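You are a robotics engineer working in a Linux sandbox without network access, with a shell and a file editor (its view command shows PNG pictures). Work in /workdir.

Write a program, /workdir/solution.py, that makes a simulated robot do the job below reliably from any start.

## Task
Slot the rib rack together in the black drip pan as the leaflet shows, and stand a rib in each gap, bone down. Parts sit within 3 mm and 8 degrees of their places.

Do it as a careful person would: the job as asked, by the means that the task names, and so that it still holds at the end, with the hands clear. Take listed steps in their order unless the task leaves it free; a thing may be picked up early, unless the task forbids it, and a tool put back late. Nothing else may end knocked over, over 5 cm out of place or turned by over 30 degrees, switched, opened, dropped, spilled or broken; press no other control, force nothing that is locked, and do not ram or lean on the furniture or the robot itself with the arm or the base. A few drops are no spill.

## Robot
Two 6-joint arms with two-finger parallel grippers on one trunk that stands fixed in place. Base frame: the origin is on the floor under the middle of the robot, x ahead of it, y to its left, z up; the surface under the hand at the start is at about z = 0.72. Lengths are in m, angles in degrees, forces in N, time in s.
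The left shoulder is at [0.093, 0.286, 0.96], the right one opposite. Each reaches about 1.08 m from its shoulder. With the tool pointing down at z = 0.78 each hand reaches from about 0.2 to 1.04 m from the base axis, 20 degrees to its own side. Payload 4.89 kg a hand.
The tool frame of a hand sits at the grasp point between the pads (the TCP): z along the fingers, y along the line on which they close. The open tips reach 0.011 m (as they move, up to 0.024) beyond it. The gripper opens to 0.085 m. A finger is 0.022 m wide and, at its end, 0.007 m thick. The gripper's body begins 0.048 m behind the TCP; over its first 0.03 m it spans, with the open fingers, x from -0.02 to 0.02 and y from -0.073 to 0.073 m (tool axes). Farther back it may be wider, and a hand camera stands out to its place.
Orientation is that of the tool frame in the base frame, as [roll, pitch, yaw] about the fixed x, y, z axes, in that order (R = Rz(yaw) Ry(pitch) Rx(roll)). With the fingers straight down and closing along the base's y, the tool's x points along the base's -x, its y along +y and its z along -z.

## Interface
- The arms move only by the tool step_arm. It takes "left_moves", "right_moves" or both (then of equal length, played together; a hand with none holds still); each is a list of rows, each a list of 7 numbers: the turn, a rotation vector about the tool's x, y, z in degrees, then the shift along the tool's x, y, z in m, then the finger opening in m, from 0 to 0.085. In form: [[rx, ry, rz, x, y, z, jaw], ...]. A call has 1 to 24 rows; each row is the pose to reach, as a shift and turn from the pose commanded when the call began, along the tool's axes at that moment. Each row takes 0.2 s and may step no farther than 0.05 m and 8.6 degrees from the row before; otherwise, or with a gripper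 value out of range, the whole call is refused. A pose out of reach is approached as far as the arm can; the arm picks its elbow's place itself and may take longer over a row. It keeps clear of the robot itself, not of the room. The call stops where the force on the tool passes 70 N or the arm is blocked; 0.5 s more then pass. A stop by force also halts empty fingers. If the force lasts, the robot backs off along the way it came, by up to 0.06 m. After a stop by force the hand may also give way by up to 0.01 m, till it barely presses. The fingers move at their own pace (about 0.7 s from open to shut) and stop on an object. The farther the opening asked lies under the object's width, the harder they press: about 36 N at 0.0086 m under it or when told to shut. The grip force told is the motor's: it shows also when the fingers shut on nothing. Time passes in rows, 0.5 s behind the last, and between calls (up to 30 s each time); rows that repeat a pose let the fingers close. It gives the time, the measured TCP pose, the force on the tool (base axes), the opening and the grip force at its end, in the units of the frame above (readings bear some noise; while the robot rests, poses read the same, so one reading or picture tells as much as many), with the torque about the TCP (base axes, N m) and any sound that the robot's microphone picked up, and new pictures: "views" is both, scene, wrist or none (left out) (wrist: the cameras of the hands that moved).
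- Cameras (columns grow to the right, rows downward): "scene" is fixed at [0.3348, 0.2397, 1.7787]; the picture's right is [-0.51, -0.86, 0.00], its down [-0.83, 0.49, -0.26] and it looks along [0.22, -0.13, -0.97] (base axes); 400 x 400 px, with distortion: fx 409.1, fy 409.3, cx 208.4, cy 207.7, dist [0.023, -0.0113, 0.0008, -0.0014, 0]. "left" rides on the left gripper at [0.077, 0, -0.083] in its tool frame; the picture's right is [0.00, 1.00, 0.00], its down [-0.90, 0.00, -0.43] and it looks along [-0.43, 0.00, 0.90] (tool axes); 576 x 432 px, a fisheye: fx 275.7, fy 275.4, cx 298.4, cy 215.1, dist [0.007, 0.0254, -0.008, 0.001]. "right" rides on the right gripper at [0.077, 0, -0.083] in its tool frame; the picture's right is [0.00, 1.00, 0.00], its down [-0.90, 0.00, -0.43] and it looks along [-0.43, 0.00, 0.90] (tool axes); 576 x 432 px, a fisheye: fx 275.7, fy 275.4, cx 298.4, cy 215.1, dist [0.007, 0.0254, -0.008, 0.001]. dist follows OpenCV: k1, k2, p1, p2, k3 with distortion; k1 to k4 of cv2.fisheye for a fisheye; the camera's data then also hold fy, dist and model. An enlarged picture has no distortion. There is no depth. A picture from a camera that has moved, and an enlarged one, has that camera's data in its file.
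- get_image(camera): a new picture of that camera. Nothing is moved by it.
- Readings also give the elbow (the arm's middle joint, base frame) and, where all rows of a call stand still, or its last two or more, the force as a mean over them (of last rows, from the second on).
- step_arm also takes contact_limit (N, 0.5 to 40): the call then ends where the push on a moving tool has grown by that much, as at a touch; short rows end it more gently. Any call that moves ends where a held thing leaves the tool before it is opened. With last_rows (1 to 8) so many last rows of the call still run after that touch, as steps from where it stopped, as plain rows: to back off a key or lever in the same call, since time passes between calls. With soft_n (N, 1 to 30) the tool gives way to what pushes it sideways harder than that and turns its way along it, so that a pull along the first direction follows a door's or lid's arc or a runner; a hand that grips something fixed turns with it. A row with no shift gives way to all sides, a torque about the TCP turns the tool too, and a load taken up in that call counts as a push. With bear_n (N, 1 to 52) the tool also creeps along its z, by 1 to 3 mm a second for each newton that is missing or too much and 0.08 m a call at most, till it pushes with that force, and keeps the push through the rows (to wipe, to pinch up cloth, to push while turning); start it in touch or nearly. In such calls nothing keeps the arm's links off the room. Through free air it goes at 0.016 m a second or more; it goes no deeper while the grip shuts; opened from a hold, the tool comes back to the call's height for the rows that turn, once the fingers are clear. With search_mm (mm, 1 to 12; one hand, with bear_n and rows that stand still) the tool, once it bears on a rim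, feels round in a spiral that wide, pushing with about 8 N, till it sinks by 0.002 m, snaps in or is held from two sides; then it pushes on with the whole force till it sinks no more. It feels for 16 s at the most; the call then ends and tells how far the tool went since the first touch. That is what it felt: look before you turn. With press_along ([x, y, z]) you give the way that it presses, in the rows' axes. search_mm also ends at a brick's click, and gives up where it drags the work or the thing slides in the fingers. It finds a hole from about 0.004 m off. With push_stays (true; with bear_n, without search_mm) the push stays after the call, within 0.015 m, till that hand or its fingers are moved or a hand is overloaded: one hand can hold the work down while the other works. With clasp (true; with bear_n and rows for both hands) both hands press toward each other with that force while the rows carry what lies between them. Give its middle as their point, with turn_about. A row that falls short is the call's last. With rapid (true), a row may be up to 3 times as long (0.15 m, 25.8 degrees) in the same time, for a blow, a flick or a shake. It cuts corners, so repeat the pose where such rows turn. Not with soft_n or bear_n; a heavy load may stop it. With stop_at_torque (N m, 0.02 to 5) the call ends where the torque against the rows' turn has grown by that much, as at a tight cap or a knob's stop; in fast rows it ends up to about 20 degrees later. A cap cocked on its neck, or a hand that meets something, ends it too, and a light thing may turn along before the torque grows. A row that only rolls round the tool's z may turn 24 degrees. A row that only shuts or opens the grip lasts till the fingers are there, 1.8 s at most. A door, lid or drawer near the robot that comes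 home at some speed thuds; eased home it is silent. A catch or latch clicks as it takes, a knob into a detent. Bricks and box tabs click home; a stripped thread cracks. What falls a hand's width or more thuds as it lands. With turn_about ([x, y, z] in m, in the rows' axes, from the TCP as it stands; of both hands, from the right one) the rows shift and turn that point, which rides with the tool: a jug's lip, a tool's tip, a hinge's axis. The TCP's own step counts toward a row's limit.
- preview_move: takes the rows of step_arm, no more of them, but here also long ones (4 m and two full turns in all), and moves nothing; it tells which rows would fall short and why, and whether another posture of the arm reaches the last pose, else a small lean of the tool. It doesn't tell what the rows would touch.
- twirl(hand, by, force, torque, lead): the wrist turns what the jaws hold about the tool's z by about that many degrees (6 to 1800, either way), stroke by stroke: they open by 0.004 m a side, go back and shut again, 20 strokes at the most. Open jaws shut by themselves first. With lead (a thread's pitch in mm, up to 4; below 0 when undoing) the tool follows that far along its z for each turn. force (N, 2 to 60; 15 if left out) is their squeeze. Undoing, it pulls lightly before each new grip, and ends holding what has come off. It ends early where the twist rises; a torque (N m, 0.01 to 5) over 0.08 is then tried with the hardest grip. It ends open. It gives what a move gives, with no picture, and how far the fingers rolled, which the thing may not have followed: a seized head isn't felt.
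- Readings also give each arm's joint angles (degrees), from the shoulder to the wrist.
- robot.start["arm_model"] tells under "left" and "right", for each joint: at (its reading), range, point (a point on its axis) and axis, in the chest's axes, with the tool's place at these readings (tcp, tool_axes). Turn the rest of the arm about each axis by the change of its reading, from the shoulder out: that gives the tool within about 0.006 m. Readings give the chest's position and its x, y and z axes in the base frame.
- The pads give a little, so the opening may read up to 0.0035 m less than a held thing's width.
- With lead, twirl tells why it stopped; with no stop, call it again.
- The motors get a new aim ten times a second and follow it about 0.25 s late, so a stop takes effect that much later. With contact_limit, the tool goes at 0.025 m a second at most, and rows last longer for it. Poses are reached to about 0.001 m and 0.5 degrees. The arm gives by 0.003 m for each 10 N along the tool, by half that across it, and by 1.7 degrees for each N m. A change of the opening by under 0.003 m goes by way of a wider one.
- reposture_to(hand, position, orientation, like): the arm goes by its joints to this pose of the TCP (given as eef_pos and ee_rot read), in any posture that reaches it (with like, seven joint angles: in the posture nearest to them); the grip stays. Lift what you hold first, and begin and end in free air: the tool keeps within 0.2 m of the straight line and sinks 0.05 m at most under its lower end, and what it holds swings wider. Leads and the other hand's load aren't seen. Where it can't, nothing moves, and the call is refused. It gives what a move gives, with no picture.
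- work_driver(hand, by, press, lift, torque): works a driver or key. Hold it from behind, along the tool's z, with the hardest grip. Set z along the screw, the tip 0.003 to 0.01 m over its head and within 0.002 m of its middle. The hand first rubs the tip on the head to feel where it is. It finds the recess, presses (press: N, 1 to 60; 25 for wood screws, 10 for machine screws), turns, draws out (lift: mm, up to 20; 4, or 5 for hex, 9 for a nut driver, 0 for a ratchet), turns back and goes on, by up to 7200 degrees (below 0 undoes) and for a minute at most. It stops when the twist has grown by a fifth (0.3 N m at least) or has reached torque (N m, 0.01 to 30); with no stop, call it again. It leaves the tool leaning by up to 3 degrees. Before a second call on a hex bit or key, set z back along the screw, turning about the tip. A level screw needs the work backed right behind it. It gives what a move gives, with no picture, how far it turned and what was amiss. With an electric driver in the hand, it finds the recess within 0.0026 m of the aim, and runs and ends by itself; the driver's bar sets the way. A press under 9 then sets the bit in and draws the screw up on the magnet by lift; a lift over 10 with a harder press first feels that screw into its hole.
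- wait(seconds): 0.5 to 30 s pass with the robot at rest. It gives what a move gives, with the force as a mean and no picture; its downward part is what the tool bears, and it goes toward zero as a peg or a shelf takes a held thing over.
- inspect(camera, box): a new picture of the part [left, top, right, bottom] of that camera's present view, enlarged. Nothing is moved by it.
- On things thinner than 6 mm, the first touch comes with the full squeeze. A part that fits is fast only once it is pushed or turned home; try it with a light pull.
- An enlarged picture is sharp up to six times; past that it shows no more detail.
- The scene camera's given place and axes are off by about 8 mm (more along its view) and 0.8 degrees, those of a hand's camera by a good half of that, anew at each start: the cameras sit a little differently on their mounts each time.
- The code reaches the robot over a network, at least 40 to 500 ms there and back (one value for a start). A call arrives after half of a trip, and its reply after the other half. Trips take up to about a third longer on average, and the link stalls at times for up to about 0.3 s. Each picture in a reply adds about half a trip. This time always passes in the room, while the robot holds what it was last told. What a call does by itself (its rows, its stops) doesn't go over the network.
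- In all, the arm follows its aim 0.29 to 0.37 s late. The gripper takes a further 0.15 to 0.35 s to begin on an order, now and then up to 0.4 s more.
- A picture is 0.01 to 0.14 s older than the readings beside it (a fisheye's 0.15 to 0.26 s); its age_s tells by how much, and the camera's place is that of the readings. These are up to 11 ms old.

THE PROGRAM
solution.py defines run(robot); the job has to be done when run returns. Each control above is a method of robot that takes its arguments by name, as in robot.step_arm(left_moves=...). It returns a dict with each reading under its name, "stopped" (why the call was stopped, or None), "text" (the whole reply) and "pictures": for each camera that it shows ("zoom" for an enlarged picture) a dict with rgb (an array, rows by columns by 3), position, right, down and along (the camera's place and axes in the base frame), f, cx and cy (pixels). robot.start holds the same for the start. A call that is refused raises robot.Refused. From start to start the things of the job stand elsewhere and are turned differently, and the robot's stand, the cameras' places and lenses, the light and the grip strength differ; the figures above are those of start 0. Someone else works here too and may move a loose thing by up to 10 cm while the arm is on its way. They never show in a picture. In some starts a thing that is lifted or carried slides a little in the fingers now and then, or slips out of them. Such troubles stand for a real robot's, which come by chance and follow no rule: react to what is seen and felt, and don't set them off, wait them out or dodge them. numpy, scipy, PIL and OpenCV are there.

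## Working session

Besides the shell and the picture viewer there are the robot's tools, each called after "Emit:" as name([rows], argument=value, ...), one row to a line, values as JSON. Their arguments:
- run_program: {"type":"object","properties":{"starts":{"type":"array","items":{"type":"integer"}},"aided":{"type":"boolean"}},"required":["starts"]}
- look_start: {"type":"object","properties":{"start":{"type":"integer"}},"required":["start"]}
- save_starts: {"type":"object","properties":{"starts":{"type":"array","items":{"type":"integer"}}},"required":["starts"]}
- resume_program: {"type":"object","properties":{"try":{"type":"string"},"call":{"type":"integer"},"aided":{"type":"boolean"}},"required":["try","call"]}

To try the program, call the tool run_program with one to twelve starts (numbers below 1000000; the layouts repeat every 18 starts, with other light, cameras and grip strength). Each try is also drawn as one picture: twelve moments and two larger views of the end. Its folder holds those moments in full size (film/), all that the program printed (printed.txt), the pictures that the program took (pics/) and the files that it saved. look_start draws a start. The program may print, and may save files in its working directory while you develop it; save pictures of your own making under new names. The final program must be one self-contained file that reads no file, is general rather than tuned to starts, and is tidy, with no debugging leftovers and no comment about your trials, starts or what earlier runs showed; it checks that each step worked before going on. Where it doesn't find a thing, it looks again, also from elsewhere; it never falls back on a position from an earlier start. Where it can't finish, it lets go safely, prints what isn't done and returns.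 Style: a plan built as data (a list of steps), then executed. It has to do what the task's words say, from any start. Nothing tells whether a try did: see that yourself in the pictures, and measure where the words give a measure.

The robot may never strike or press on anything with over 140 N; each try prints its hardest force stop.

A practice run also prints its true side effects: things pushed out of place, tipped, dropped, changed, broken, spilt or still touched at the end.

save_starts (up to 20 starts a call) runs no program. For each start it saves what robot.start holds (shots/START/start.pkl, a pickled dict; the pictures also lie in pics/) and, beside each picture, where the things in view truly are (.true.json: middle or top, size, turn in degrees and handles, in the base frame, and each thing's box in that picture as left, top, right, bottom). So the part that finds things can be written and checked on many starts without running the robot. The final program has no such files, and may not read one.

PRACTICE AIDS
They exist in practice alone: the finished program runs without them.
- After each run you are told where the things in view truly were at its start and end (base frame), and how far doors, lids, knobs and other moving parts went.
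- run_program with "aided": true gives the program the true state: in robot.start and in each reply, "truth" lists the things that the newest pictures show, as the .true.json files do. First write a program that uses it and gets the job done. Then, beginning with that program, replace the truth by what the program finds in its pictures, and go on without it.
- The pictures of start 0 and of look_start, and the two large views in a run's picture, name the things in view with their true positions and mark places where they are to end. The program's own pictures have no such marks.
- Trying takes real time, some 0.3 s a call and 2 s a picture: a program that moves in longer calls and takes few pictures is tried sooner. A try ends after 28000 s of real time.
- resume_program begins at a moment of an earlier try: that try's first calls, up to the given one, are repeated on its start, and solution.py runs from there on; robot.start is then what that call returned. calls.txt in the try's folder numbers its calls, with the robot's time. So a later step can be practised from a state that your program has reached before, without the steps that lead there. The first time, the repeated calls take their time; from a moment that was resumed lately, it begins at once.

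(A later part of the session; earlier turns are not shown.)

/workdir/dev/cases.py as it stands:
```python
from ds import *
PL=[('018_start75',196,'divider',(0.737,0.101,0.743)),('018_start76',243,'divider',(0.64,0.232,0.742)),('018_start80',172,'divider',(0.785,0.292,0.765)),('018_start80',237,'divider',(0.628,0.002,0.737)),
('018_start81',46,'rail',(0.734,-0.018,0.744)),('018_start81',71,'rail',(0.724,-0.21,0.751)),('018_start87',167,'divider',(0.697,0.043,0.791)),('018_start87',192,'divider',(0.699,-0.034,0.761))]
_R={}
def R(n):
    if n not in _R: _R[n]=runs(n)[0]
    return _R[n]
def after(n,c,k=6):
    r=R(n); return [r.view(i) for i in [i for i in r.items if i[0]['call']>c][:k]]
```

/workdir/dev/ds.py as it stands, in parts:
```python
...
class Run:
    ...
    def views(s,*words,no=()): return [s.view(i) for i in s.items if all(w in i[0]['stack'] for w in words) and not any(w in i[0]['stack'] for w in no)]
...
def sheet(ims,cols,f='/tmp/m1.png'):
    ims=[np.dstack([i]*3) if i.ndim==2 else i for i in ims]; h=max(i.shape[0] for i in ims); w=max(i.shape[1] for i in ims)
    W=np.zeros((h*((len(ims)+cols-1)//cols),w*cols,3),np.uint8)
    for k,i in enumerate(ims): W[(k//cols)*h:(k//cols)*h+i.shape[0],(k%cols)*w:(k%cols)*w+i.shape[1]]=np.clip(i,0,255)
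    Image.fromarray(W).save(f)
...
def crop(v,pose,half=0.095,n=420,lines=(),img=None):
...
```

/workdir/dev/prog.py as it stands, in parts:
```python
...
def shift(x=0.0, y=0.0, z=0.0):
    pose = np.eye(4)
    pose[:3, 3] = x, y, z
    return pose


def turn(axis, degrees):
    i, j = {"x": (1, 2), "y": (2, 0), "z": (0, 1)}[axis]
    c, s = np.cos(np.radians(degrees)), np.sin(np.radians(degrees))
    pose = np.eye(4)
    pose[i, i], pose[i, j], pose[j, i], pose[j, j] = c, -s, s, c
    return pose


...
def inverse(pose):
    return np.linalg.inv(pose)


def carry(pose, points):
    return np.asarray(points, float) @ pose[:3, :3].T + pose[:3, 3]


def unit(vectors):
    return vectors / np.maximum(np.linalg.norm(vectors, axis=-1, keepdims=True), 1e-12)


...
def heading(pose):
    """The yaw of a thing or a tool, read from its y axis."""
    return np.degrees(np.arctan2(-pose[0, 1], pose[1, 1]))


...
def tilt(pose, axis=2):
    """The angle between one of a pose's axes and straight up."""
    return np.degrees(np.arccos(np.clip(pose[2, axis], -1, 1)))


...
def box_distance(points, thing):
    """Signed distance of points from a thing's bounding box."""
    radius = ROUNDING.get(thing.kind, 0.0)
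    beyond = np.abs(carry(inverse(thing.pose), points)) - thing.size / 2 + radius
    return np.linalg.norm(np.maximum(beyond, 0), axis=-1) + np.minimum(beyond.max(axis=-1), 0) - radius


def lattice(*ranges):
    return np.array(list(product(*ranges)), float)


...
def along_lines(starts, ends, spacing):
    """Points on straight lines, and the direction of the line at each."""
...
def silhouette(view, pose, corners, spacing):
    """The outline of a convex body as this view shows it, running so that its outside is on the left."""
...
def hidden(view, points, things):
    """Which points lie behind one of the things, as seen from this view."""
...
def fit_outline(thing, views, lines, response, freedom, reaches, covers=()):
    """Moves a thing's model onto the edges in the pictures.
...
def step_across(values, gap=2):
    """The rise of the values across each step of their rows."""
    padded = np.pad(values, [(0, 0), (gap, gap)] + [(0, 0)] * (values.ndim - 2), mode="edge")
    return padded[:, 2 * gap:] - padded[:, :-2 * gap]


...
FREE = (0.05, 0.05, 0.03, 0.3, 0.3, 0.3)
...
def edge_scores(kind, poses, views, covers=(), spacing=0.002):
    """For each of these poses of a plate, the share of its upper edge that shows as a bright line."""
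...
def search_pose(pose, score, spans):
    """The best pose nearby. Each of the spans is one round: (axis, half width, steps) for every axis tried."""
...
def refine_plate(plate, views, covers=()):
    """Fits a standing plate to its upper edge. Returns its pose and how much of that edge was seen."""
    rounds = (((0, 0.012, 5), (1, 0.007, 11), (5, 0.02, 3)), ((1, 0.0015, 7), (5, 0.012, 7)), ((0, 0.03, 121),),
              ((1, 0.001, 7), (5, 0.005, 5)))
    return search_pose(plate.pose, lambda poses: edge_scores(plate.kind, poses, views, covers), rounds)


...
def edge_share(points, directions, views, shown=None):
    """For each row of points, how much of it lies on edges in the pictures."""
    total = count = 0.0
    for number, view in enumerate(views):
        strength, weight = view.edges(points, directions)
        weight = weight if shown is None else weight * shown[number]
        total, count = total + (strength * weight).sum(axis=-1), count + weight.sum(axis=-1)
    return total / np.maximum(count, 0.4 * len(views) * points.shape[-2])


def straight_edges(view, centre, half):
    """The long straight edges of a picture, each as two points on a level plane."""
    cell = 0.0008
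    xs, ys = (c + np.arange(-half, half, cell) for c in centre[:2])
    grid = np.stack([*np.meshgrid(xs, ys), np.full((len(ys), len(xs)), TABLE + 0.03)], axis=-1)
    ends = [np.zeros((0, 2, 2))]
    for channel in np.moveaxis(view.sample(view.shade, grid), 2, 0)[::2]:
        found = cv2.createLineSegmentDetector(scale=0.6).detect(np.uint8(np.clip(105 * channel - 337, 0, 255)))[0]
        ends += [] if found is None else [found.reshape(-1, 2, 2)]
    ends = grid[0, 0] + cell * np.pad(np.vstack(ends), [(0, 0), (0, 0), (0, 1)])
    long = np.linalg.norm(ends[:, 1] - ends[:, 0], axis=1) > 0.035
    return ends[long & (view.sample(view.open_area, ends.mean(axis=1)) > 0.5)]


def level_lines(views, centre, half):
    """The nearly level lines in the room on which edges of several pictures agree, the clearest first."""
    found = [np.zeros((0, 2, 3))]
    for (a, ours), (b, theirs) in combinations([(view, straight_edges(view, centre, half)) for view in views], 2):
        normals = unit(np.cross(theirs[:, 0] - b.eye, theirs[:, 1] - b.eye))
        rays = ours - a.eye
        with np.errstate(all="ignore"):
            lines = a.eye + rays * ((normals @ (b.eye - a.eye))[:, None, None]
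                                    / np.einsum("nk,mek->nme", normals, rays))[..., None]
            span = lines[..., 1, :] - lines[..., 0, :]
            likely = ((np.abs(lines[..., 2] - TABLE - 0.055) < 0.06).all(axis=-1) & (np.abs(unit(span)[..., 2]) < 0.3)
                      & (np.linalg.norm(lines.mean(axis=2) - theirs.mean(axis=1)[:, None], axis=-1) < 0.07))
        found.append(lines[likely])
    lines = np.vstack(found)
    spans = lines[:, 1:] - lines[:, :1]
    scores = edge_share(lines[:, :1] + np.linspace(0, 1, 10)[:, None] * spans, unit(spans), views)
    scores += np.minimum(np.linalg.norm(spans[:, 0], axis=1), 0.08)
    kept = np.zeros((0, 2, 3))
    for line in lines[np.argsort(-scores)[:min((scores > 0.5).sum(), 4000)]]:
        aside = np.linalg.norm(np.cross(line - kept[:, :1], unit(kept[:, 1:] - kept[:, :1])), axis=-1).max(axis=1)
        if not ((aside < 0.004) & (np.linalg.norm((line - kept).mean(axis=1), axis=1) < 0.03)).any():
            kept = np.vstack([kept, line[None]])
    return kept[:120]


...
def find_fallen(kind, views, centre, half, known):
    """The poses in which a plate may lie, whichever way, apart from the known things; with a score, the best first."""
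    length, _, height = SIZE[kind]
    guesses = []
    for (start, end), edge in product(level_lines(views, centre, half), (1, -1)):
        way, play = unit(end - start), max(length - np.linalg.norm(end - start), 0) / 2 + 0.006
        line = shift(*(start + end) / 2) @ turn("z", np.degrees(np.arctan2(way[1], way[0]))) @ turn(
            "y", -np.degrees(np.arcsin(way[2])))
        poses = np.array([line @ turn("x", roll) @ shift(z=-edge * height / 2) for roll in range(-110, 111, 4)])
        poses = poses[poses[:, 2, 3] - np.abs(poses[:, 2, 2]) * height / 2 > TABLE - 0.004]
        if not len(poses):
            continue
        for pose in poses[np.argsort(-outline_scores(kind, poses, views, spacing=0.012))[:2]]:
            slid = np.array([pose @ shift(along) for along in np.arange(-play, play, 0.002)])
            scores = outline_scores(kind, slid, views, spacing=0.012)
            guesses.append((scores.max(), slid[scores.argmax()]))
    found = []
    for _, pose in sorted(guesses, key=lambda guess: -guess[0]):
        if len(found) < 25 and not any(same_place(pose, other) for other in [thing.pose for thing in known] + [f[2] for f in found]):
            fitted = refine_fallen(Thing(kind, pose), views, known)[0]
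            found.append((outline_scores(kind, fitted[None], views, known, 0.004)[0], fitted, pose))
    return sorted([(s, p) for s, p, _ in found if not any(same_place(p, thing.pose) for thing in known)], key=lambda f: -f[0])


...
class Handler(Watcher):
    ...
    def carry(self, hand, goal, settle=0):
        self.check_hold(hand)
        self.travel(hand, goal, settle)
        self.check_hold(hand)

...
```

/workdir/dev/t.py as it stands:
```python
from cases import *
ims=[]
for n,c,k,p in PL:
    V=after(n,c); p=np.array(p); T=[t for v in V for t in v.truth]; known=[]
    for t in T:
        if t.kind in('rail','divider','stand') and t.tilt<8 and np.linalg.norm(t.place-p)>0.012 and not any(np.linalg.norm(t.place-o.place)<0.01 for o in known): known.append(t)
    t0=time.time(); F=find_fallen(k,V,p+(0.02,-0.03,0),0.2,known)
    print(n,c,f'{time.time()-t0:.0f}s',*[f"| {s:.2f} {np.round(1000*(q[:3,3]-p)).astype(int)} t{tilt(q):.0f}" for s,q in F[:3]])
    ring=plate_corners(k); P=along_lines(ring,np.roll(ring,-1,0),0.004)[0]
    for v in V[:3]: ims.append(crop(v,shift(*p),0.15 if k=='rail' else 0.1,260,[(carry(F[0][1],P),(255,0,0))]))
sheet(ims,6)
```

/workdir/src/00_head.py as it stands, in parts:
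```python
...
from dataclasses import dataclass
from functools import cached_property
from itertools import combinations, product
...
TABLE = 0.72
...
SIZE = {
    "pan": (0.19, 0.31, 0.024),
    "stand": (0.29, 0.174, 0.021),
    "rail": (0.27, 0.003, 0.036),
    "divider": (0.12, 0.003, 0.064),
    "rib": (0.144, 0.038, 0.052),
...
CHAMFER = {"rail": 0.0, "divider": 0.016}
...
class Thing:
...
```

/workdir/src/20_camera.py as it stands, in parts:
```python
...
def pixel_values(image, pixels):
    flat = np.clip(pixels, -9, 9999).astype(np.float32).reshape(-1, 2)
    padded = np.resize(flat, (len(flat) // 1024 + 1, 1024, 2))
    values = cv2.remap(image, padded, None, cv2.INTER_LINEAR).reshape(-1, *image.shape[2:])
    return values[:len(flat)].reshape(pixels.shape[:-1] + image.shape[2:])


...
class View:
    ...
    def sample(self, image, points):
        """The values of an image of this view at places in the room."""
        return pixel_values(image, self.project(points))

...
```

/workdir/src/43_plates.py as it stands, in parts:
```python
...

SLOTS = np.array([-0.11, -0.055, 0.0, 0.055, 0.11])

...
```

```bash
cd /workdir/dev; time python3 t.py
```

```text
018_start75 196 13s | 0.67 [ 0 -1  0] t51 | 0.53 [  17 -131   47] t83 | 0.50 [ 25 -77  47] t102
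018_start76 243 11s | 0.91 [ 1 -1  2] t88 | 0.65 [ 1 -1  2] t92 | 0.64 [  58 -196    5] t90
018_start80 172 9s | 0.61 [ -92 -212  -34] t92 | 0.59 [ -91 -207  -37] t87 | 0.59 [ -92 -213  -39] t98
018_start80 237 8s | 0.93 [ 1 -1  1] t84 | 0.92 [ 1 -1  1] t84 | 0.62 [  70 -105    6] t88
018_start81 46 18s | 0.78 [-1 -1  1] t95 | 0.78 [-1 -1  1] t95 | 0.78 [-1 -1  1] t94
018_start81 71 15s | 0.77 [  9 191  -6] t84 | 0.77 [  9 191  -6] t84 | 0.75 [  9 191  -6] t96
018_start87 167 14s | 0.63 [-47 -93 -48] t89 | 0.63 [-53 -90 -40] t89 | 0.62 [-47 -92 -48] t88
018_start87 192 11s | 0.64 [-48 172 -21] t91 | 0.61 [-49 -17 -22] t80 | 0.56 [-49 -15 -15] t93
real	1m42.889s
user	1m24.885s
sys	0m0.874s
```

View /tmp/m1.png

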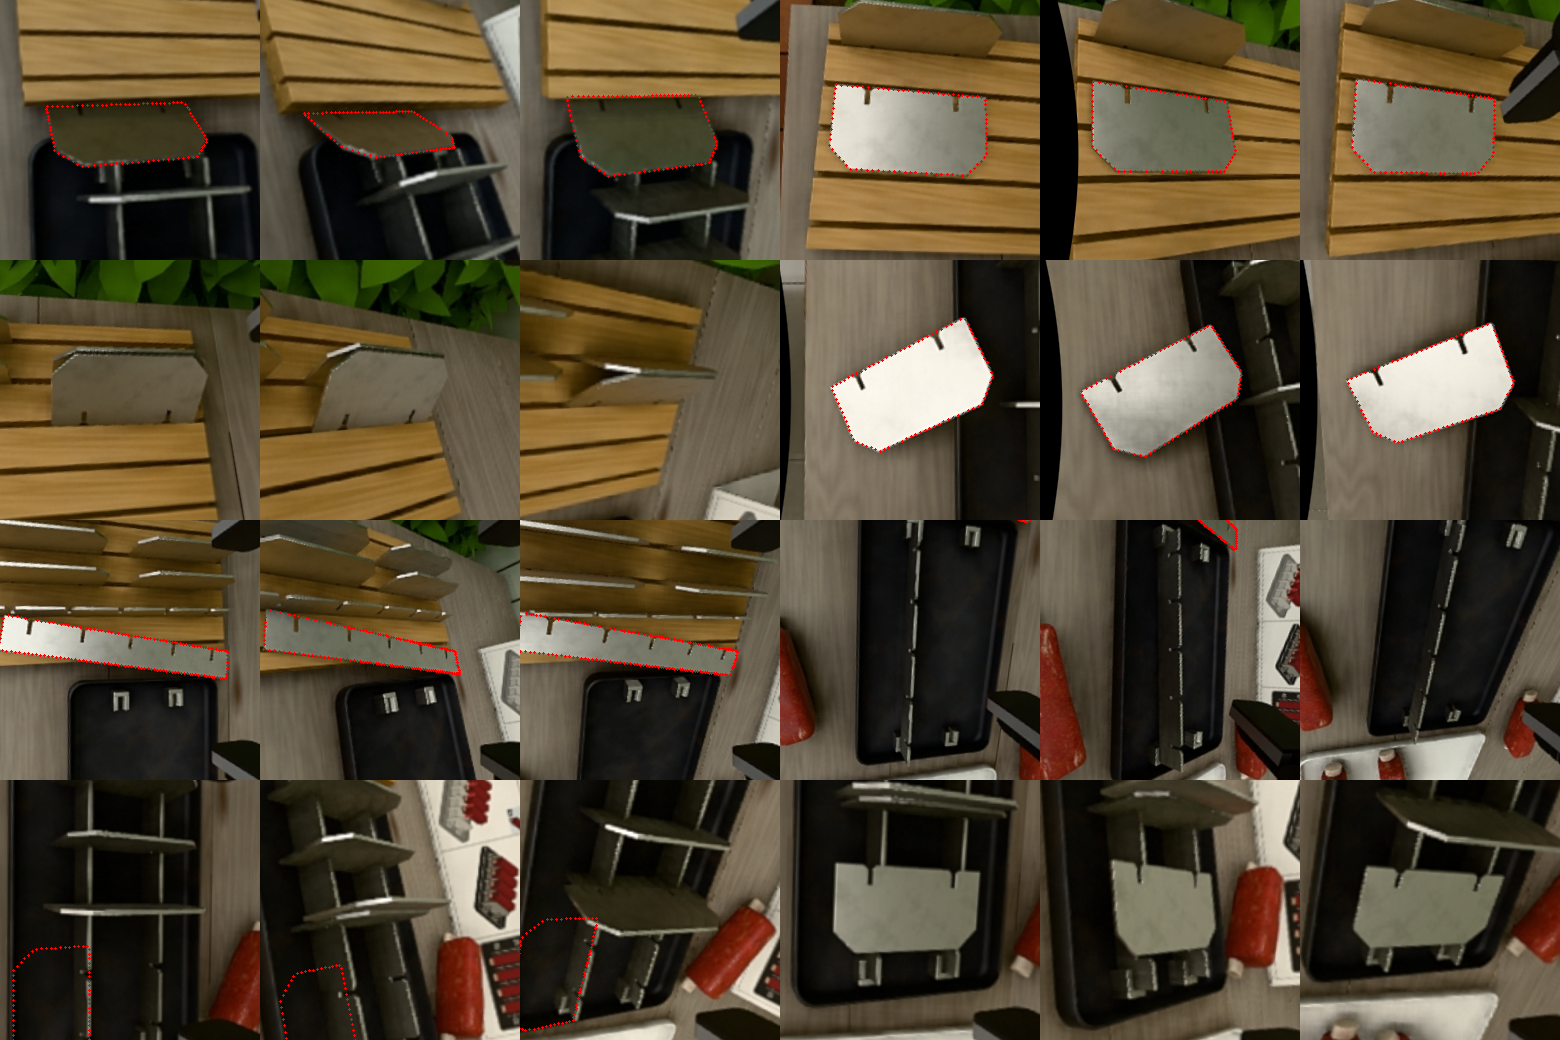

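```bash
cd /workdir/dev; cat > t2.py <<'E'
from cases import *
ims=[]
for n,c,k,p in [PL[2],PL[5],PL[6],PL[7]]:
    V=after(n,c); p=np.array(p); T=[t for v in V for t in v.truth]
    me=min(T,key=lambda t:np.linalg.norm(t.place-p)); print(n,c,me.place,me.tilt,heading(me.pose),[v.call for v in V])
    L=level_lines(V,p+(0.02,-0.03,0),0.2); d=np.linalg.norm(L.mean(1)-p,axis=1)
    print(len(L),[(i,*np.round(1000*(L[i]-p)).astype(int).tolist()) for i in np.flatnonzero(d<0.05)][:12])
    for v in V: ims.append(crop(v,shift(*p),0.15 if k=='rail' else 0.1,260,[(along_lines(L[i,:1],L[i,1:],0.002)[0],(255,0,0)) for i in np.flatnonzero(d<0.06)]))
sheet(ims,6)
E
python3 t2.py
```

```text
018_start80 172 [0.79 0.29 0.77] 38 -0.0 [176, 178, 180, 182, 184, 186]
120 [(np.int64(42), [-39, 20, 20], [48, 20, 17]), (np.int64(61), [-42, 22, 15], [46, 21, 18]), (np.int64(62), [39, 21, 25], [-30, 20, 25]), (np.int64(67), [-39, 17, 26], [40, 18, 27]), (np.int64(78), [-33, 22, 20], [40, 22, 22]), (np.int64(107), [42, 24, 20], [-30, 20, 25]), (np.int64(113), [-37, 22, 18], [43, 17, 27])]
018_start81 71 [ 0.72 -0.21  0.75] 4 -90.0 [73, 75, 77, 79, 81, 83]
120 [(np.int64(90), [2, 50, 14], [2, 7, 17]), (np.int64(92), [-2, -49, 19], [-2, -4, 14]), (np.int64(94), [1, -4, 19], [1, -48, 21])]
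018_start87 167 [0.7  0.04 0.79] 4 1.0 [169, 171, 173, 175, 177, 179]
120 []
018_start87 192 [ 0.7  -0.03  0.76] 90 -0.0 [194, 196, 198, 200, 202, 204]
120 []
```

View /tmp/m1.png

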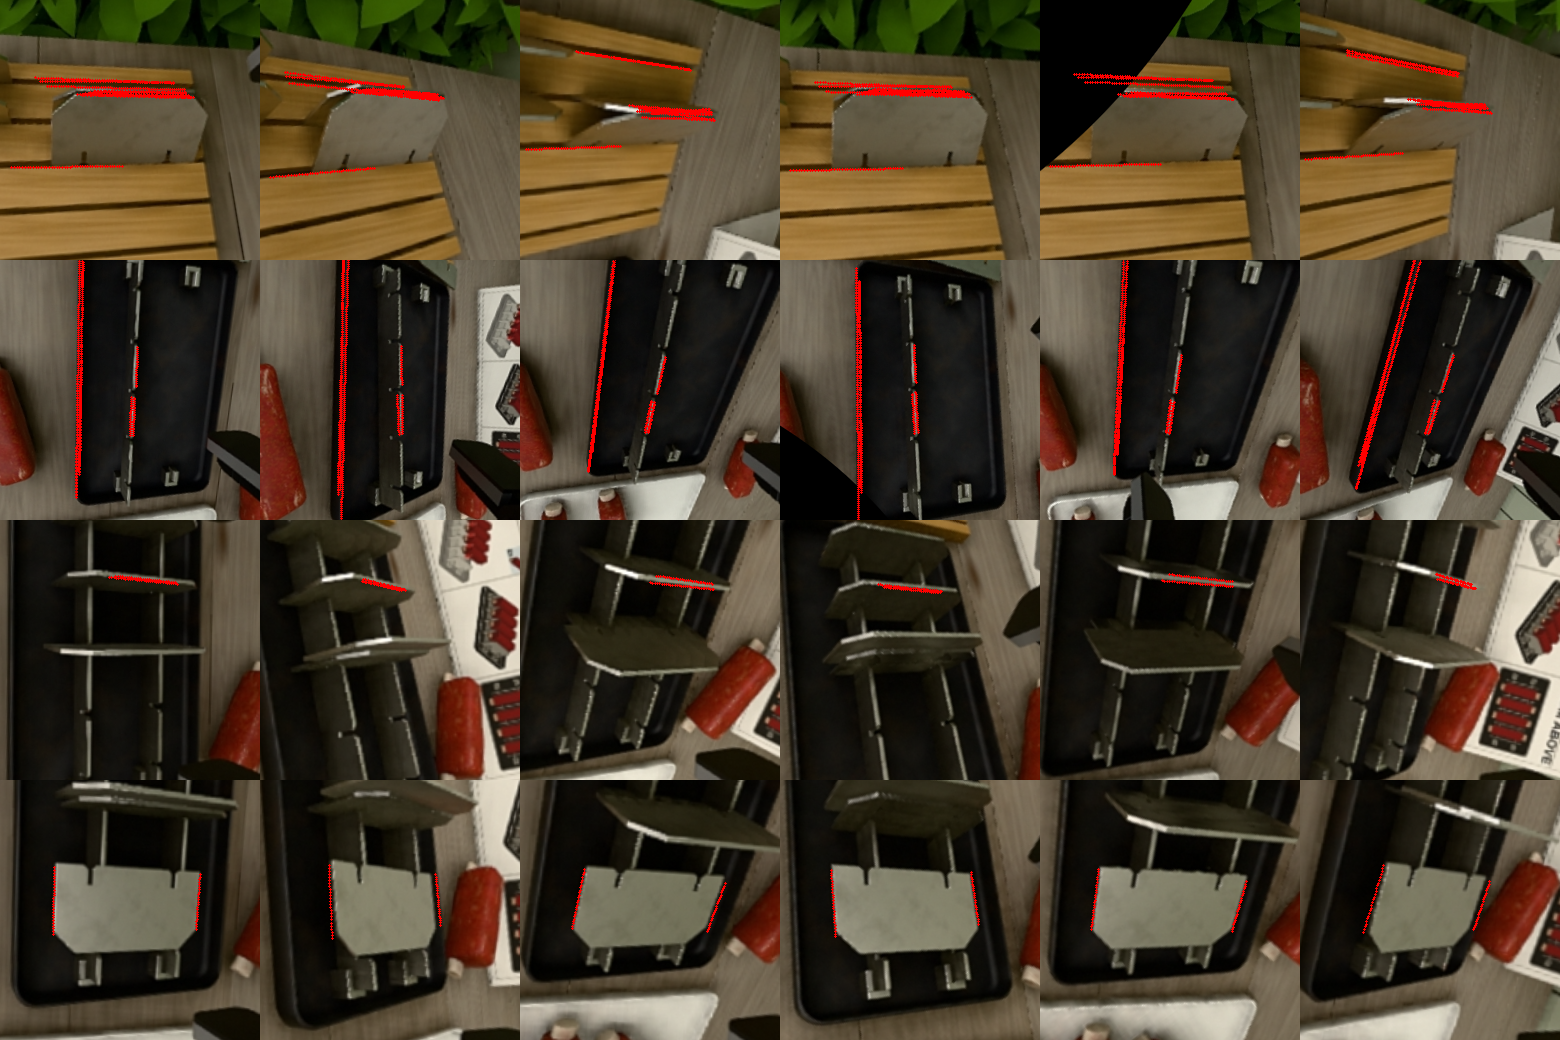

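```bash
cd /workdir/dev; cat > t2.py <<'E'
from cases import *
ims=[]
for (n,c,k,p),vi in [(PL[1],0),(PL[7],0),(PL[4],0)]:
    V=after(n,c); p=np.array(p); v=V[vi]
    F=find_fallen(k,V,p,0.1 if k=='divider' else 0.17,[]) if n!='018_start87' else [(0,shift(*p)@turn('x',90))]
    q=F[0][1]; xs=np.arange(-0.14,0.14,0.0002); zs=np.arange(0.04,-0.04,-0.0002)
    G=np.stack([*np.meshgrid(xs,[0])[:1]],0)
    X,Z=np.meshgrid(xs,zs); im=v.sample(v.rgb,carry(q,np.dstack([X,0*X,Z]))).copy()
    for a in np.arange(-0.13,0.131,0.01): cv2.line(im,(int((a+0.14)/0.0002),0),(int((a+0.14)/0.0002),8),(255,0,0))
    for a in np.arange(-0.03,0.031,0.01): cv2.line(im,(0,int((0.04-a)/0.0002)),(1400,int((0.04-a)/0.0002)),(255,0,0))
    ims.append(im)
sheet(ims,1)
E
python3 t2.py
```

```text
(no output)
```

View /tmp/m1.png

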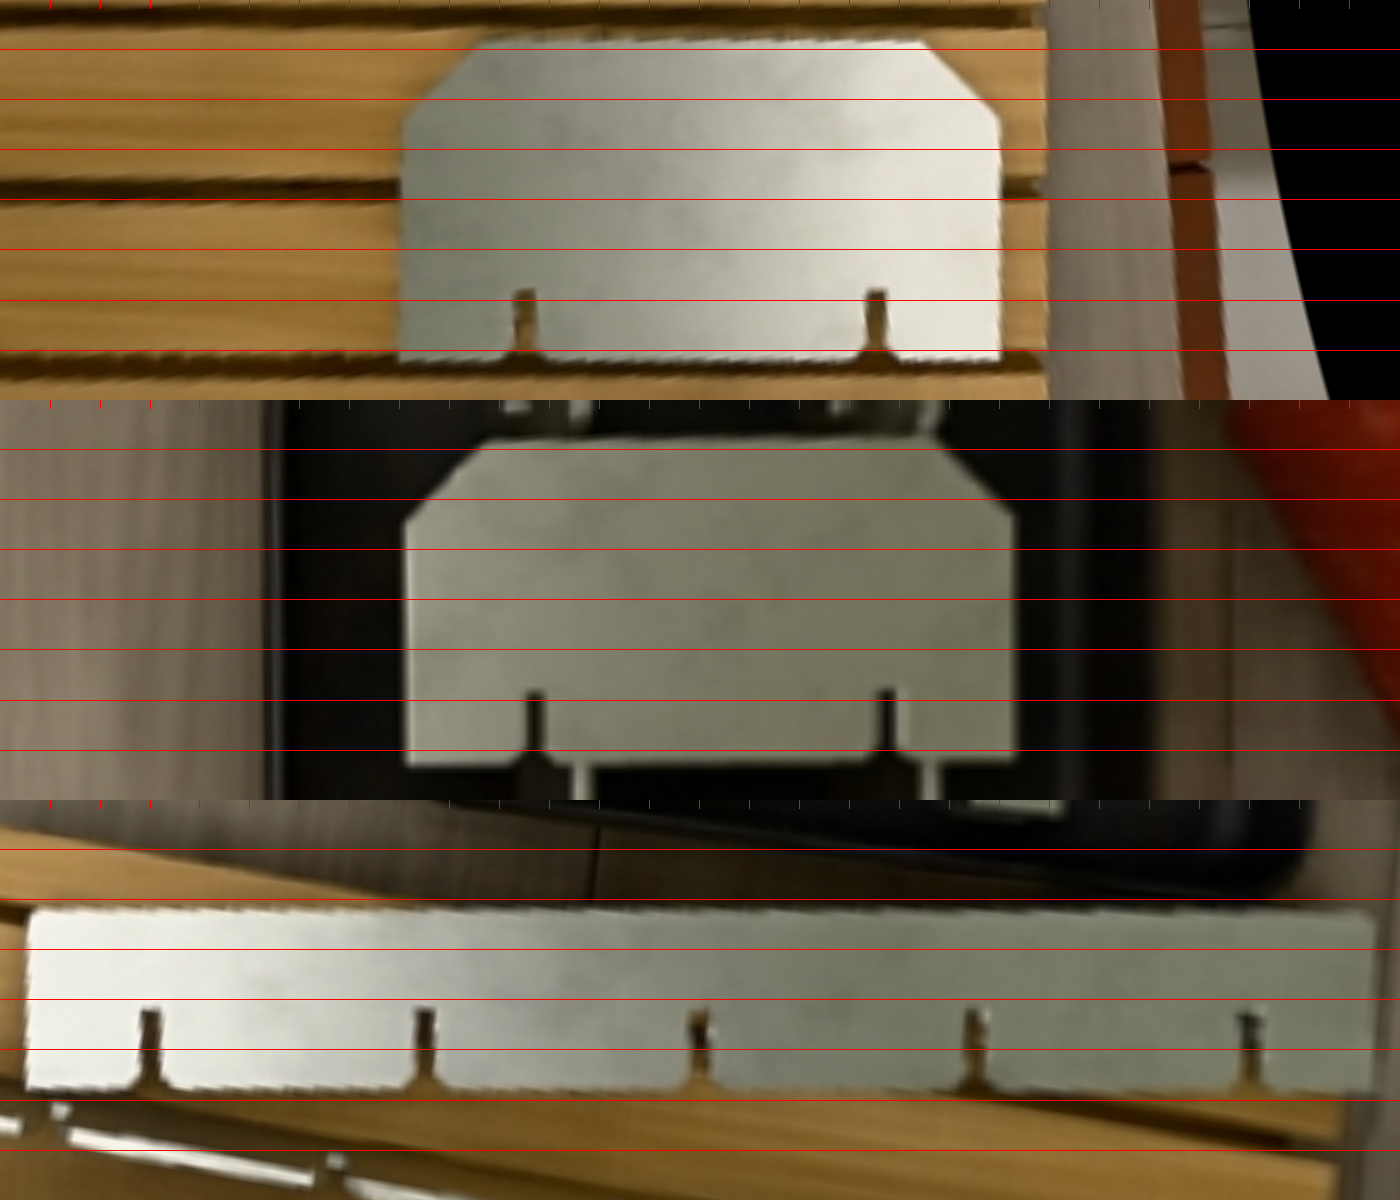

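```bash
cd /workdir; cat > src/45_fallen.py <<'E'
# ---------------------------------------------------------------- plates that have fallen

def plate_corners(kind):
    half, _, top = np.array(SIZE[kind]) / 2
    cut = CHAMFER[kind]
    one_end = np.array([(half, 0, -top), (half, 0, top - cut - 1e-4), (half - cut, 0, top)])
    return np.vstack([one_end, one_end[::-1] * [-1, 1, 1]])


@cache
def plate_lines(kind, spacing):
    """Points and directions on a plate's long sides, its ends and its slots, and last on its bare face."""
    ring, (length, _, height) = plate_corners(kind), SIZE[kind]
    slots, mouth = (SLOTS, height / 2) if kind == "rail" else (RAILS, -height / 2)
    walls = [lattice(np.r_[slots - 0.002, slots + 0.002], [0], [mouth - np.sign(mouth) * depth]) for depth in (0.004, 0.012)]
    face = lattice(length * np.linspace(-0.36, 0.36, 8), [0], mouth * np.linspace(-0.7, 0.1, 4))
    sides = [along_lines(ring[[k]], ring[[(k + 1) % 6]], spacing * length / 0.09) for k in (2, 5)]
    ends = [along_lines(ring[k:k + 2], ring[k + 1:k + 3], spacing * height / 0.06) for k in (0, 3)]
    return [*sides, *ends, along_lines(*walls, spacing), (face, np.resize(np.eye(3)[[0, 2, 0]], face.shape))]


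def edge_share(points, directions, views, covers=()):
    """For each row of points, how much of it lies on edges in the pictures."""
    total, count = 0.4, 1.0
    for view in views:
        strength, weight = view.edges(points, directions)
        weight = weight * ~hidden(view, points.reshape(-1, 3), covers).reshape(weight.shape)
        total, count = total + (strength * weight).mean(axis=-1), count + weight.mean(axis=-1)
    return total / count


def outline_scores(kind, poses, views, covers=(), spacing=0.009):
    """For each pose of a plate, how well all parts of its outline lie on edges while none crosses its face."""
    turned = poses[:, :3, :3].transpose(0, 2, 1)
    *parts, face = (edge_share(points @ turned + poses[:, None, :3, 3], directions @ turned, views, covers)
                    for points, directions in plate_lines(kind, spacing))
    return np.prod(parts, axis=0) ** (1 / len(parts)) - 0.5 * face


def straight_edges(view, centre, half):
    """The long straight edges of a picture, each as two points on a level plane."""
    cell = 0.0008
    xs, ys = (c + np.arange(-half, half, cell) for c in centre[:2])
    grid = np.stack([*np.meshgrid(xs, ys), np.full((len(ys), len(xs)), TABLE + 0.03)], axis=-1)
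    ends = [np.zeros((0, 2, 2))]
    for channel in np.moveaxis(view.sample(view.shade, grid), 2, 0)[::2]:
        found = cv2.createLineSegmentDetector(scale=0.6).detect(np.uint8(np.clip(105 * channel - 337, 0, 255)))[0]
        ends += [] if found is None else [found.reshape(-1, 2, 2)]
    ends = grid[0, 0] + cell * np.pad(np.vstack(ends), [(0, 0), (0, 0), (0, 1)])
    long = np.linalg.norm(ends[:, 1] - ends[:, 0], axis=1) > 0.035
    return ends[long & (view.sample(view.open_area, ends.mean(axis=1)) > 0.5)]


def level_lines(views, centre, half):
    """The nearly level lines in the room on which edges of several pictures agree, the clearest first."""
    edges = [straight_edges(view, centre, half) for view in views]
    found, sources = [np.zeros((0, 2, 3))], []
    for i, j in combinations(range(len(views)), 2):
        eye, rays, theirs = views[i].eye, edges[i] - views[i].eye, edges[j] - views[j].eye
        normals = unit(np.cross(theirs[:, 0], theirs[:, 1]))
        with np.errstate(all="ignore"):
            depths = (normals @ (views[j].eye - eye))[:, None, None] / np.einsum("nk,mek->nme", normals, rays)
            lines = eye + rays * depths[..., None]
            likely = ((np.abs(lines[..., 2] - TABLE - 0.055) < 0.06).all(axis=-1)
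                      & (np.abs(unit(lines[..., 1, :] - lines[..., 0, :])[..., 2]) < 0.35)
                      & (np.linalg.norm(lines.mean(axis=2) - edges[j].mean(axis=1)[:, None], axis=-1) < 0.07))
        found.append(lines[likely])
        sources += [{(j, n), (i, m)} for n, m in np.argwhere(likely)]
    lines = np.vstack(found)
    spans = lines[:, 1:] - lines[:, :1]
    scores = edge_share(lines[:, :1] + np.linspace(0, 1, 10)[:, None] * spans, unit(spans), views)
    scores -= 0.3 * np.abs(unit(spans)[:, 0, 2])
    kept, used = np.zeros((0, 2, 3)), set()
    for k in np.argsort(-scores)[:(scores > 0.4).sum()]:
        if not used & sources[k]:
            used |= sources[k]
            aside = np.linalg.norm(np.cross(lines[k] - kept[:, :1], unit(kept[:, 1:] - kept[:, :1])), axis=-1)
            if not ((aside.max(axis=1) < 0.003) & (np.linalg.norm((lines[k] - kept).mean(axis=1), axis=1) < 0.03)).any():
                kept = np.vstack([kept, lines[None, k]])
    return kept[:200]


def refine_fallen(plate, views, covers=(), reaches=(0.004, 0.0025, 0.0015)):
    """Fits a plate to its whole outline. Returns its pose and how well that outline shows."""
    body = np.vstack([plate_corners(plate.kind) + (0, side, 0) for side in (-0.0012, 0.0012)])

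    def response(view, rows, scale):
        return np.linalg.norm(step_across(pixel_values(view.shade, rows)), axis=-1) / 0.3

    pose = fit_outline(plate, views, lambda view, pose: silhouette(view, pose, body, 0.003), response, FREE,
                       reaches, covers)[0]
    return pose, outline_scores(plate.kind, pose[None], views, covers, 0.004)[0]


def same_place(a, b):
    x, y, z = np.abs(carry(inverse(a), b[:3, 3]))
    return x < 0.015 and y < 0.005 and z < 0.008 and a[:3, 2] @ b[:3, 2] > 0.95


def find_fallen(kind, views, centre, half, known):
    """The poses in which a plate may lie, whichever way, apart from the known things; with a score, the best first."""
    length, _, height = SIZE[kind]
    guesses = []
    for (start, end), edge in product(level_lines(views, centre, half), (1, -1)):
        way, play = unit(end - start), max(length - np.linalg.norm(end - start), 0) / 2 + 0.006
        line = shift(*(start + end) / 2) @ turn("z", np.degrees(np.arctan2(way[1], way[0]))) @ turn(
            "y", -np.degrees(np.arcsin(way[2])))
        poses = np.array([line @ turn("x", roll) @ shift(z=-edge * height / 2) for roll in range(-180, 180, 4)])
        poses = poses[(poses[:, 2, 3] - np.abs(poses[:, 2, 2]) * height / 2 > TABLE - 0.004)
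                      & (poses[:, 2, 2] > -0.4) & (poses[:, 2, 3] < TABLE + 0.085)]
        if not len(poses):
            continue
        turned = poses[:, :3, :3].transpose(0, 2, 1)
        points, directions = plate_lines(kind, 0.012)[edge > 0]
        far = edge_share(points @ turned + poses[:, None, :3, 3], directions @ turned, views)
        for pose in poses[np.argsort(-far)[:3]]:
            slid = np.array([pose @ shift(along) for along in np.arange(-play, play, 0.002)])
            scores = outline_scores(kind, slid, views, spacing=0.014)
            guesses.append((scores.max(), slid[scores.argmax()]))
    found, tried = [], [thing.pose for thing in known]
    for _, pose in sorted(guesses, key=lambda guess: -guess[0]):
        if len(found) < 25 and not any(same_place(pose, other) for other in tried):
            tried.append(pose)
            found.append(refine_fallen(Thing(kind, pose), views, known)[::-1])
    return sorted([(s, p) for s, p in found if not any(same_place(p, thing.pose) for thing in known)], key=lambda f: -f[0])
E
sed -i 's/from functools import cached_property/from functools import cache, cached_property/' src/00_head.py
sed -i 's/^SLOTS = np.array(\[-0.11, -0.055, 0.0, 0.055, 0.11\])/SLOTS = np.array([-0.11, -0.055, 0.0, 0.055, 0.11])\nRAILS = np.array([-0.035, 0.035])/' src/43_plates.py
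cd dev; cat > t.py <<'E'
from cases import *
from multiprocessing import Pool
def one(case):
    n,c,k,p=case
    V=after(n,c); p=np.array(p); T=[t for v in V for t in v.truth]; known=[]
    for t in T:
        if t.kind in('rail','divider','stand') and t.tilt<8 and np.linalg.norm(t.place-p)>0.012 and not any(np.linalg.norm(t.place-o.place)<0.01 for o in known): known.append(t)
    t0=time.time(); F=find_fallen(k,V,p+(0.02,-0.03,0),0.18,known); G=[]
    for s,q in F:
        if not any(same_place(q,o) for _,o in G): G.append((s,q))
    ring=plate_corners(k); P=along_lines(ring,np.roll(ring,-1,0),0.004)[0]
    return ' '.join([n,str(c),f'{time.time()-t0:.0f}s',*[f"| {s:.2f} {np.round(1000*(q[:3,3]-p)).astype(int)} t{tilt(q):.0f}" for s,q in G[:4]]]),[crop(v,shift(*p),0.15 if k=='rail' else 0.1,260,[(carry(F[0][1],P),(255,0,0))]) for v in V[:3]]
cv2.setNumThreads(1)
with Pool(2) as pool: out=pool.map(one,PL,1)
for l,_ in out: print(l)
sheet([i for _,ims in out for i in ims],6)
E
time OMP_NUM_THREADS=1 OPENBLAS_NUM_THREADS=1 python3 t.py
```

```text
018_start75 196 9s | 0.57 [ 0 -1  0] t51 | 0.37 [  94 -108   26] t39 | 0.36 [  95 -140   25] t39 | 0.33 [ -73 -136   14] t4
018_start76 243 9s | 0.76 [ 1 -1  2] t89 | 0.38 [ 1 -1  2] t91 | 0.36 [  10 -237   17] t25 | 0.35 [   9 -216   17] t26
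018_start80 172 10s | 0.49 [ 1 -2  0] t38 | 0.36 [154  87 -20] t37 | 0.36 [116  90 -15] t31 | 0.33 [-117 -226   -3] t11
018_start80 237 12s | 0.84 [ 1 -1  1] t84 | 0.35 [-109 -135   22] t24 | 0.34 [ 125 -178   18] t45 | 0.34 [  90 -167   25] t48
018_start81 46 25s | 0.72 [-1 -1  1] t95 | 0.43 [-25   2   1] t86 | 0.31 [-4 -1  1] t88 | 0.30 [134 -18  -6] t85
018_start81 71 14s | 0.30 [-136  -44    6] t95 | 0.29 [146  21 -19] t57 | 0.28 [-136  -44    6] t85 | 0.27 [  9   9 -13] t15
018_start87 167 15s | 0.37 [  -5 -162  -35] t47 | 0.37 [ 90 -43 -50] t42 | 0.37 [  14 -155  -26] t47 | 0.37 [ -16 -163  -43] t46
018_start87 192 12s | 0.79 [0 0 2] t90 | 0.35 [ -5 -90  -4] t39 | 0.35 [-23 -91 -13] t37 | 0.34 [-21 -88  -3] t39
real	0m58.157s
user	1m46.791s
sys	0m0.859s
```

```bash
cd /workdir; python3 - <<'E'
s=open('src/45_fallen.py').read()
i=s.index('def same_place')
s=s[:i]+'''def refit_plate(plate, views, covers=()):
    """Fits a plate by what shows best of it. Returns its pose and a score that passes 0.42 for a true plate."""
    return refine_plate(plate, views) if tilt(plate.pose) < 15 else refine_fallen(plate, views, covers)


def plates_along(kind, line, views):
    """The likeliest poses of a plate that has a long side on this line, with rough scores."""
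    length, _, height = SIZE[kind]
    way, play = unit(line[1] - line[0]), max(length - np.linalg.norm(line[1] - line[0]), 0) / 2 + 0.006
    axis = (shift(*line.mean(axis=0)) @ turn("z", np.degrees(np.arctan2(way[1], way[0])))
            @ turn("y", -np.degrees(np.arcsin(way[2]))))
    slides = np.array([shift(along) for along in np.arange(-play, play, 0.002)])
    guesses = []
    for side in (1, -1):
        poses = np.array([axis @ turn("x", roll) @ shift(z=-side * height / 2) for roll in range(-112, 113, 4)])
        poses = poses[(poses[:, 2, 3] - np.abs(poses[:, 2, 2]) * height / 2 > TABLE - 0.004) & (poses[:, 2, 2] < 0.96)]
        if len(poses):
            far_side = edge_share(*placed(plate_lines(kind, 0.012)[side > 0], poses), views)
            for pose in poses[np.argsort(-far_side)[:3]]:
                scores = outline_scores(kind, pose @ slides, views, spacing=0.014)
                guesses.append((scores.max(), pose @ slides[scores.argmax()]))
    if line[:, 2].min() > TABLE + height:
        poses = axis @ shift(z=-height / 2) @ slides
        scores = edge_scores(kind, poses, views, spacing=0.005)
        guesses.append((scores.max() - 0.15, poses[scores.argmax()]))
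    return guesses


def same_place(a, b):
    along, across, over = np.abs(carry(inverse(a), b[:3, 3]))
    return along < 0.015 and across < 0.005 and over < 0.008 and a[:3, 2] @ b[:3, 2] > 0.95


def find_fallen(kind, views, centre, half, known):
    """The plate that shows most clearly apart from the known things, whichever way it lies, and its score."""
    plates = [thing for thing in known if thing.kind in CHAMFER]
    guesses = [guess for line in level_lines(views, centre, half)
               if all(box_distance(line, plate).max() > 0.003 for plate in plates)
               for guess in plates_along(kind, line, views)]
    fits, tried = [(np.eye(4), 0.0)], []
    for _, pose in sorted(guesses, key=lambda guess: -guess[0]):
        if len(tried) < 20 and not any(same_place(pose, other) for other in tried):
            tried.append(pose)
            fits.append(refit_plate(Thing(kind, pose), views, known))
    return sorted((fit for fit in fits if not any(same_place(fit[0], plate.pose) for plate in plates)), key=lambda fit: -fit[1])
'''
s=s.replace('''    turned = poses[:, :3, :3].transpose(0, 2, 1)
    *parts, face = (edge_share(points @ turned + poses[:, None, :3, 3], directions @ turned, views, covers)
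                    for points, directions in plate_lines(kind, spacing))
''','''    *parts, face = (edge_share(*placed(lines, poses), views, covers) for lines in plate_lines(kind, spacing))
''')
s=s.replace('''def edge_share(''','''def placed(lines, poses):
    """A model's points and directions in the room, for each of its poses."""
    turned = poses[:, :3, :3].transpose(0, 2, 1)
    return lines[0] @ turned + poses[:, None, :3, 3], lines[1] @ turned


def edge_share(''')
open('src/45_fallen.py','w').write(s)
t=open('dev/t.py').read().replace("for s,q in F:","for q,s in F:").replace("carry(F[0][1],P)","carry(F[0][0],P)")
open('dev/t.py','w').write(t)
E
cd dev; time OMP_NUM_THREADS=1 OPENBLAS_NUM_THREADS=1 python3 t.py
```

```text
018_start75 196 8s | 0.57 [ 0 -1  0] t51 | 0.37 [  94 -108   26] t39 | 0.36 [  95 -140   25] t39 | 0.32 [102 -93  -7] t38
018_start76 243 9s | 0.76 [ 1 -1  2] t89 | 0.38 [ 1 -1  2] t91 | 0.36 [  10 -237   17] t25 | 0.35 [   9 -216   17] t26
018_start80 172 8s | 0.49 [ 1 -2  0] t38 | 0.36 [154  87 -20] t37 | 0.36 [116  90 -15] t31 | 0.34 [  23 -202   11] t51
018_start80 237 10s | 0.84 [ 1 -1  1] t84 | 0.35 [-109 -135   22] t24 | 0.34 [ 125 -178   18] t45 | 0.34 [  90 -167   25] t48
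018_start81 46 14s | 0.72 [-1 -1  1] t95 | 0.43 [-25   2   1] t86 | 0.31 [-4 -1  1] t88 | 0.30 [134 -18  -6] t85
018_start81 71 10s | 0.83 [-2  1  2] t2 | 0.30 [-136  -44    6] t95 | 0.29 [146  21 -19] t57 | 0.29 [-22  15  23] t83
018_start87 167 8s | 0.37 [  -5 -162  -35] t47 | 0.37 [ 90 -43 -50] t42 | 0.37 [  14 -155  -26] t47 | 0.37 [ -16 -163  -43] t46
018_start87 192 9s | 0.79 [0 0 2] t90 | 0.36 [ 82  58 -18] t40 | 0.35 [ -5 -90  -4] t39 | 0.35 [-23 -91 -13] t37
real	0m41.807s
user	1m17.673s
sys	0m0.890s
```

```bash
cd /workdir; sed -i 's/TABLE + 0.03)\], axis=-1)/TABLE + 0.05)], axis=-1)/; s/axis=-1) < 0.07))/axis=-1) < 0.09))/' src/45_fallen.py; cd dev; time OMP_NUM_THREADS=1 OPENBLAS_NUM_THREADS=1 python3 t.py
```

```text
018_start75 196 10s | 0.57 [ 0 -1  0] t51 | 0.32 [ 11 -77  43] t100 | 0.32 [  95 -131   25] t40 | 0.30 [  91 -148   14] t38
018_start76 243 9s | 0.78 [ 1 -1  1] t89 | 0.36 [ 1 -1  2] t90 | 0.34 [   9 -215   17] t26 | 0.33 [ 58 -67  37] t17
018_start80 172 8s | 0.49 [ 1 -1 -1] t38 | 0.36 [158  87 -20] t37 | 0.36 [  23 -203   11] t51 | 0.33 [181  89 -14] t31
018_start80 237 10s | 0.84 [ 1 -1  1] t84 | 0.34 [-109 -133   22] t24 | 0.34 [ 124 -173   12] t45 | 0.33 [ 138 -179   16] t46
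018_start81 46 15s | 0.71 [-1 -1  1] t94 | 0.41 [-24   2   1] t85 | 0.41 [-1 -1  1] t87 | 0.38 [ 81 -12   2] t87
018_start81 71 13s | 0.89 [-2  1  1] t3 | 0.66 [ 2 -1 -9] t2 | 0.34 [ 172 -221  -30] t46 | 0.31 [-94  58  61] t85
018_start87 167 12s | 0.38 [  -4 -162  -35] t47 | 0.36 [ -34 -157  -31] t47 | 0.34 [  -6 -155  -28] t48 | 0.32 [ -39 -161  -23] t32
018_start87 192 8s | 0.79 [0 0 2] t90 | 0.35 [ -59 -191    5] t87 | 0.35 [-17 -88  -4] t40 | 0.35 [-17 -92 -13] t37
real	0m46.504s
user	1m26.526s
sys	0m0.870s
```

```bash
cd /workdir/dev; cat > t2.py <<'E'
from cases import *
n,c,k,p=PL[6]
V=after(n,c); p=np.array(p)
L=level_lines(V,p+(0.02,-0.03,0),0.18); d=np.linalg.norm(L.mean(1)-p-(0,0,0.03),axis=1)
print(len(L),[(int(i),*np.round(1000*(L[i]-p)).astype(int).tolist()) for i in np.flatnonzero(d<0.04)][:12])
for r in (4,-4):
  q=shift(*p)@turn('z',1)@turn('x',r); print(refine_plate(Thing(k,q),V)[1], [round(float(edge_scores(k,q[None],[v])[0]),2) for v in V])
for i in np.flatnonzero(d<0.04): print([(round(float(s),2),np.round(1000*(q[:3,3]-p))) for s,q in plates_along(k,L[i],V)][-1:])
E
python3 t2.py
```

```text
145 [(11, [46, -1, 27], [-38, -2, 26]), (38, [-12, -3, 32], [-44, -3, 31]), (71, [45, -2, 32], [10, -3, 31]), (113, [7, 2, 30], [45, 1, 32]), (115, [2, -1, 36], [41, 0, 36]), (124, [-72, 2, 28], [47, 2, 31]), (128, [-48, 2, 30], [-7, -3, 41]), (140, [12, -37, 23], [12, -5, 22]), (141, [13, -38, 20], [9, -5, 26])]
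0.9068210302003312 [0.25, 0.27, 0.2, 0.54, 0.41, 0.12]
0.8800738706234201 [0.15, 0.15, 0.25, 0.14, 0.2, 0.3]
[(0.22, array([-2., -2., -6.]))]
[(0.04, array([11., -3., -0.]))]
[(0.03, array([13., -3., -1.]))]
[(0.01, array([72.,  1.,  1.]))]
[(0.3, array([ 6., -1.,  4.]))]
[(0.0, array([-12.,   2.,  -3.]))]
[(0.09, array([-8., -3.,  8.]))]
[(0.07, array([ 12.,  24., -11.]))]
[(0.06, array([ 16., -64., -16.]))]
```

```bash
cd /workdir; python3 - <<'E'
s=open('src/45_fallen.py').read()
s=s.replace('''        poses = axis @ shift(z=-height / 2) @ slides
        scores = edge_scores(kind, poses, views, spacing=0.005)
        guesses.append((scores.max() - 0.15, poses[scores.argmax()]))
''','''        rounds = (((1, 0.003, 5), (2, 0.006, 5), (5, 0.02, 3)), ((0, play, len(slides)),),
                  ((1, 0.001, 3), (2, 0.003, 5), (4, 0.03, 3), (5, 0.01, 3)))
        pose, score = search_pose(axis @ shift(z=-height / 2),
                                  lambda poses: edge_scores(kind, poses, views, spacing=0.005), rounds)
        guesses.append((score - 0.15, pose))
''')
open('src/45_fallen.py','w').write(s)
E
cd dev; time OMP_NUM_THREADS=1 OPENBLAS_NUM_THREADS=1 python3 t.py
```

```text
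018_start75 196 7s | 0.57 [ 0 -1  0] t51 | 0.32 [ 11 -77  43] t100 | 0.32 [  95 -131   25] t40 | 0.29 [  65 -133   62] t38
018_start76 243 11s | 0.78 [ 1 -1  1] t89 | 0.36 [ 1 -1  2] t90 | 0.34 [   9 -215   17] t26 | 0.33 [ 58 -67  37] t17
018_start80 172 8s | 0.49 [ 1 -1 -1] t38 | 0.36 [158  87 -20] t37 | 0.36 [  23 -203   11] t51 | 0.33 [181  89 -14] t31
018_start80 237 9s | 0.84 [ 1 -1  1] t84 | 0.34 [-109 -133   22] t24 | 0.34 [ 124 -173   12] t45 | 0.33 [ 138 -179   16] t46
018_start81 46 17s | 0.71 [-1 -1  1] t94 | 0.66 [-12  76  29] t0 | 0.61 [-34 110  28] t0 | 0.41 [-24   2   1] t85
018_start81 71 12s | 0.99 [ 0  0 -1] t4 | 0.34 [ 172 -221  -30] t46 | 0.31 [-94  58  61] t85 | 0.30 [-39  31  72] t81
018_start87 167 9s | 0.89 [ 1 -1 -1] t1 | 0.51 [ 1 -5  8] t15 | 0.49 [-13 108   9] t3 | 0.38 [  -4 -162  -35] t47
018_start87 192 11s | 0.79 [0 0 2] t90 | 0.35 [ -59 -191    5] t87 | 0.35 [-17 -88  -4] t40 | 0.35 [-17 -92 -13] t37
real	0m45.215s
user	1m24.943s
sys	0m0.777s
```

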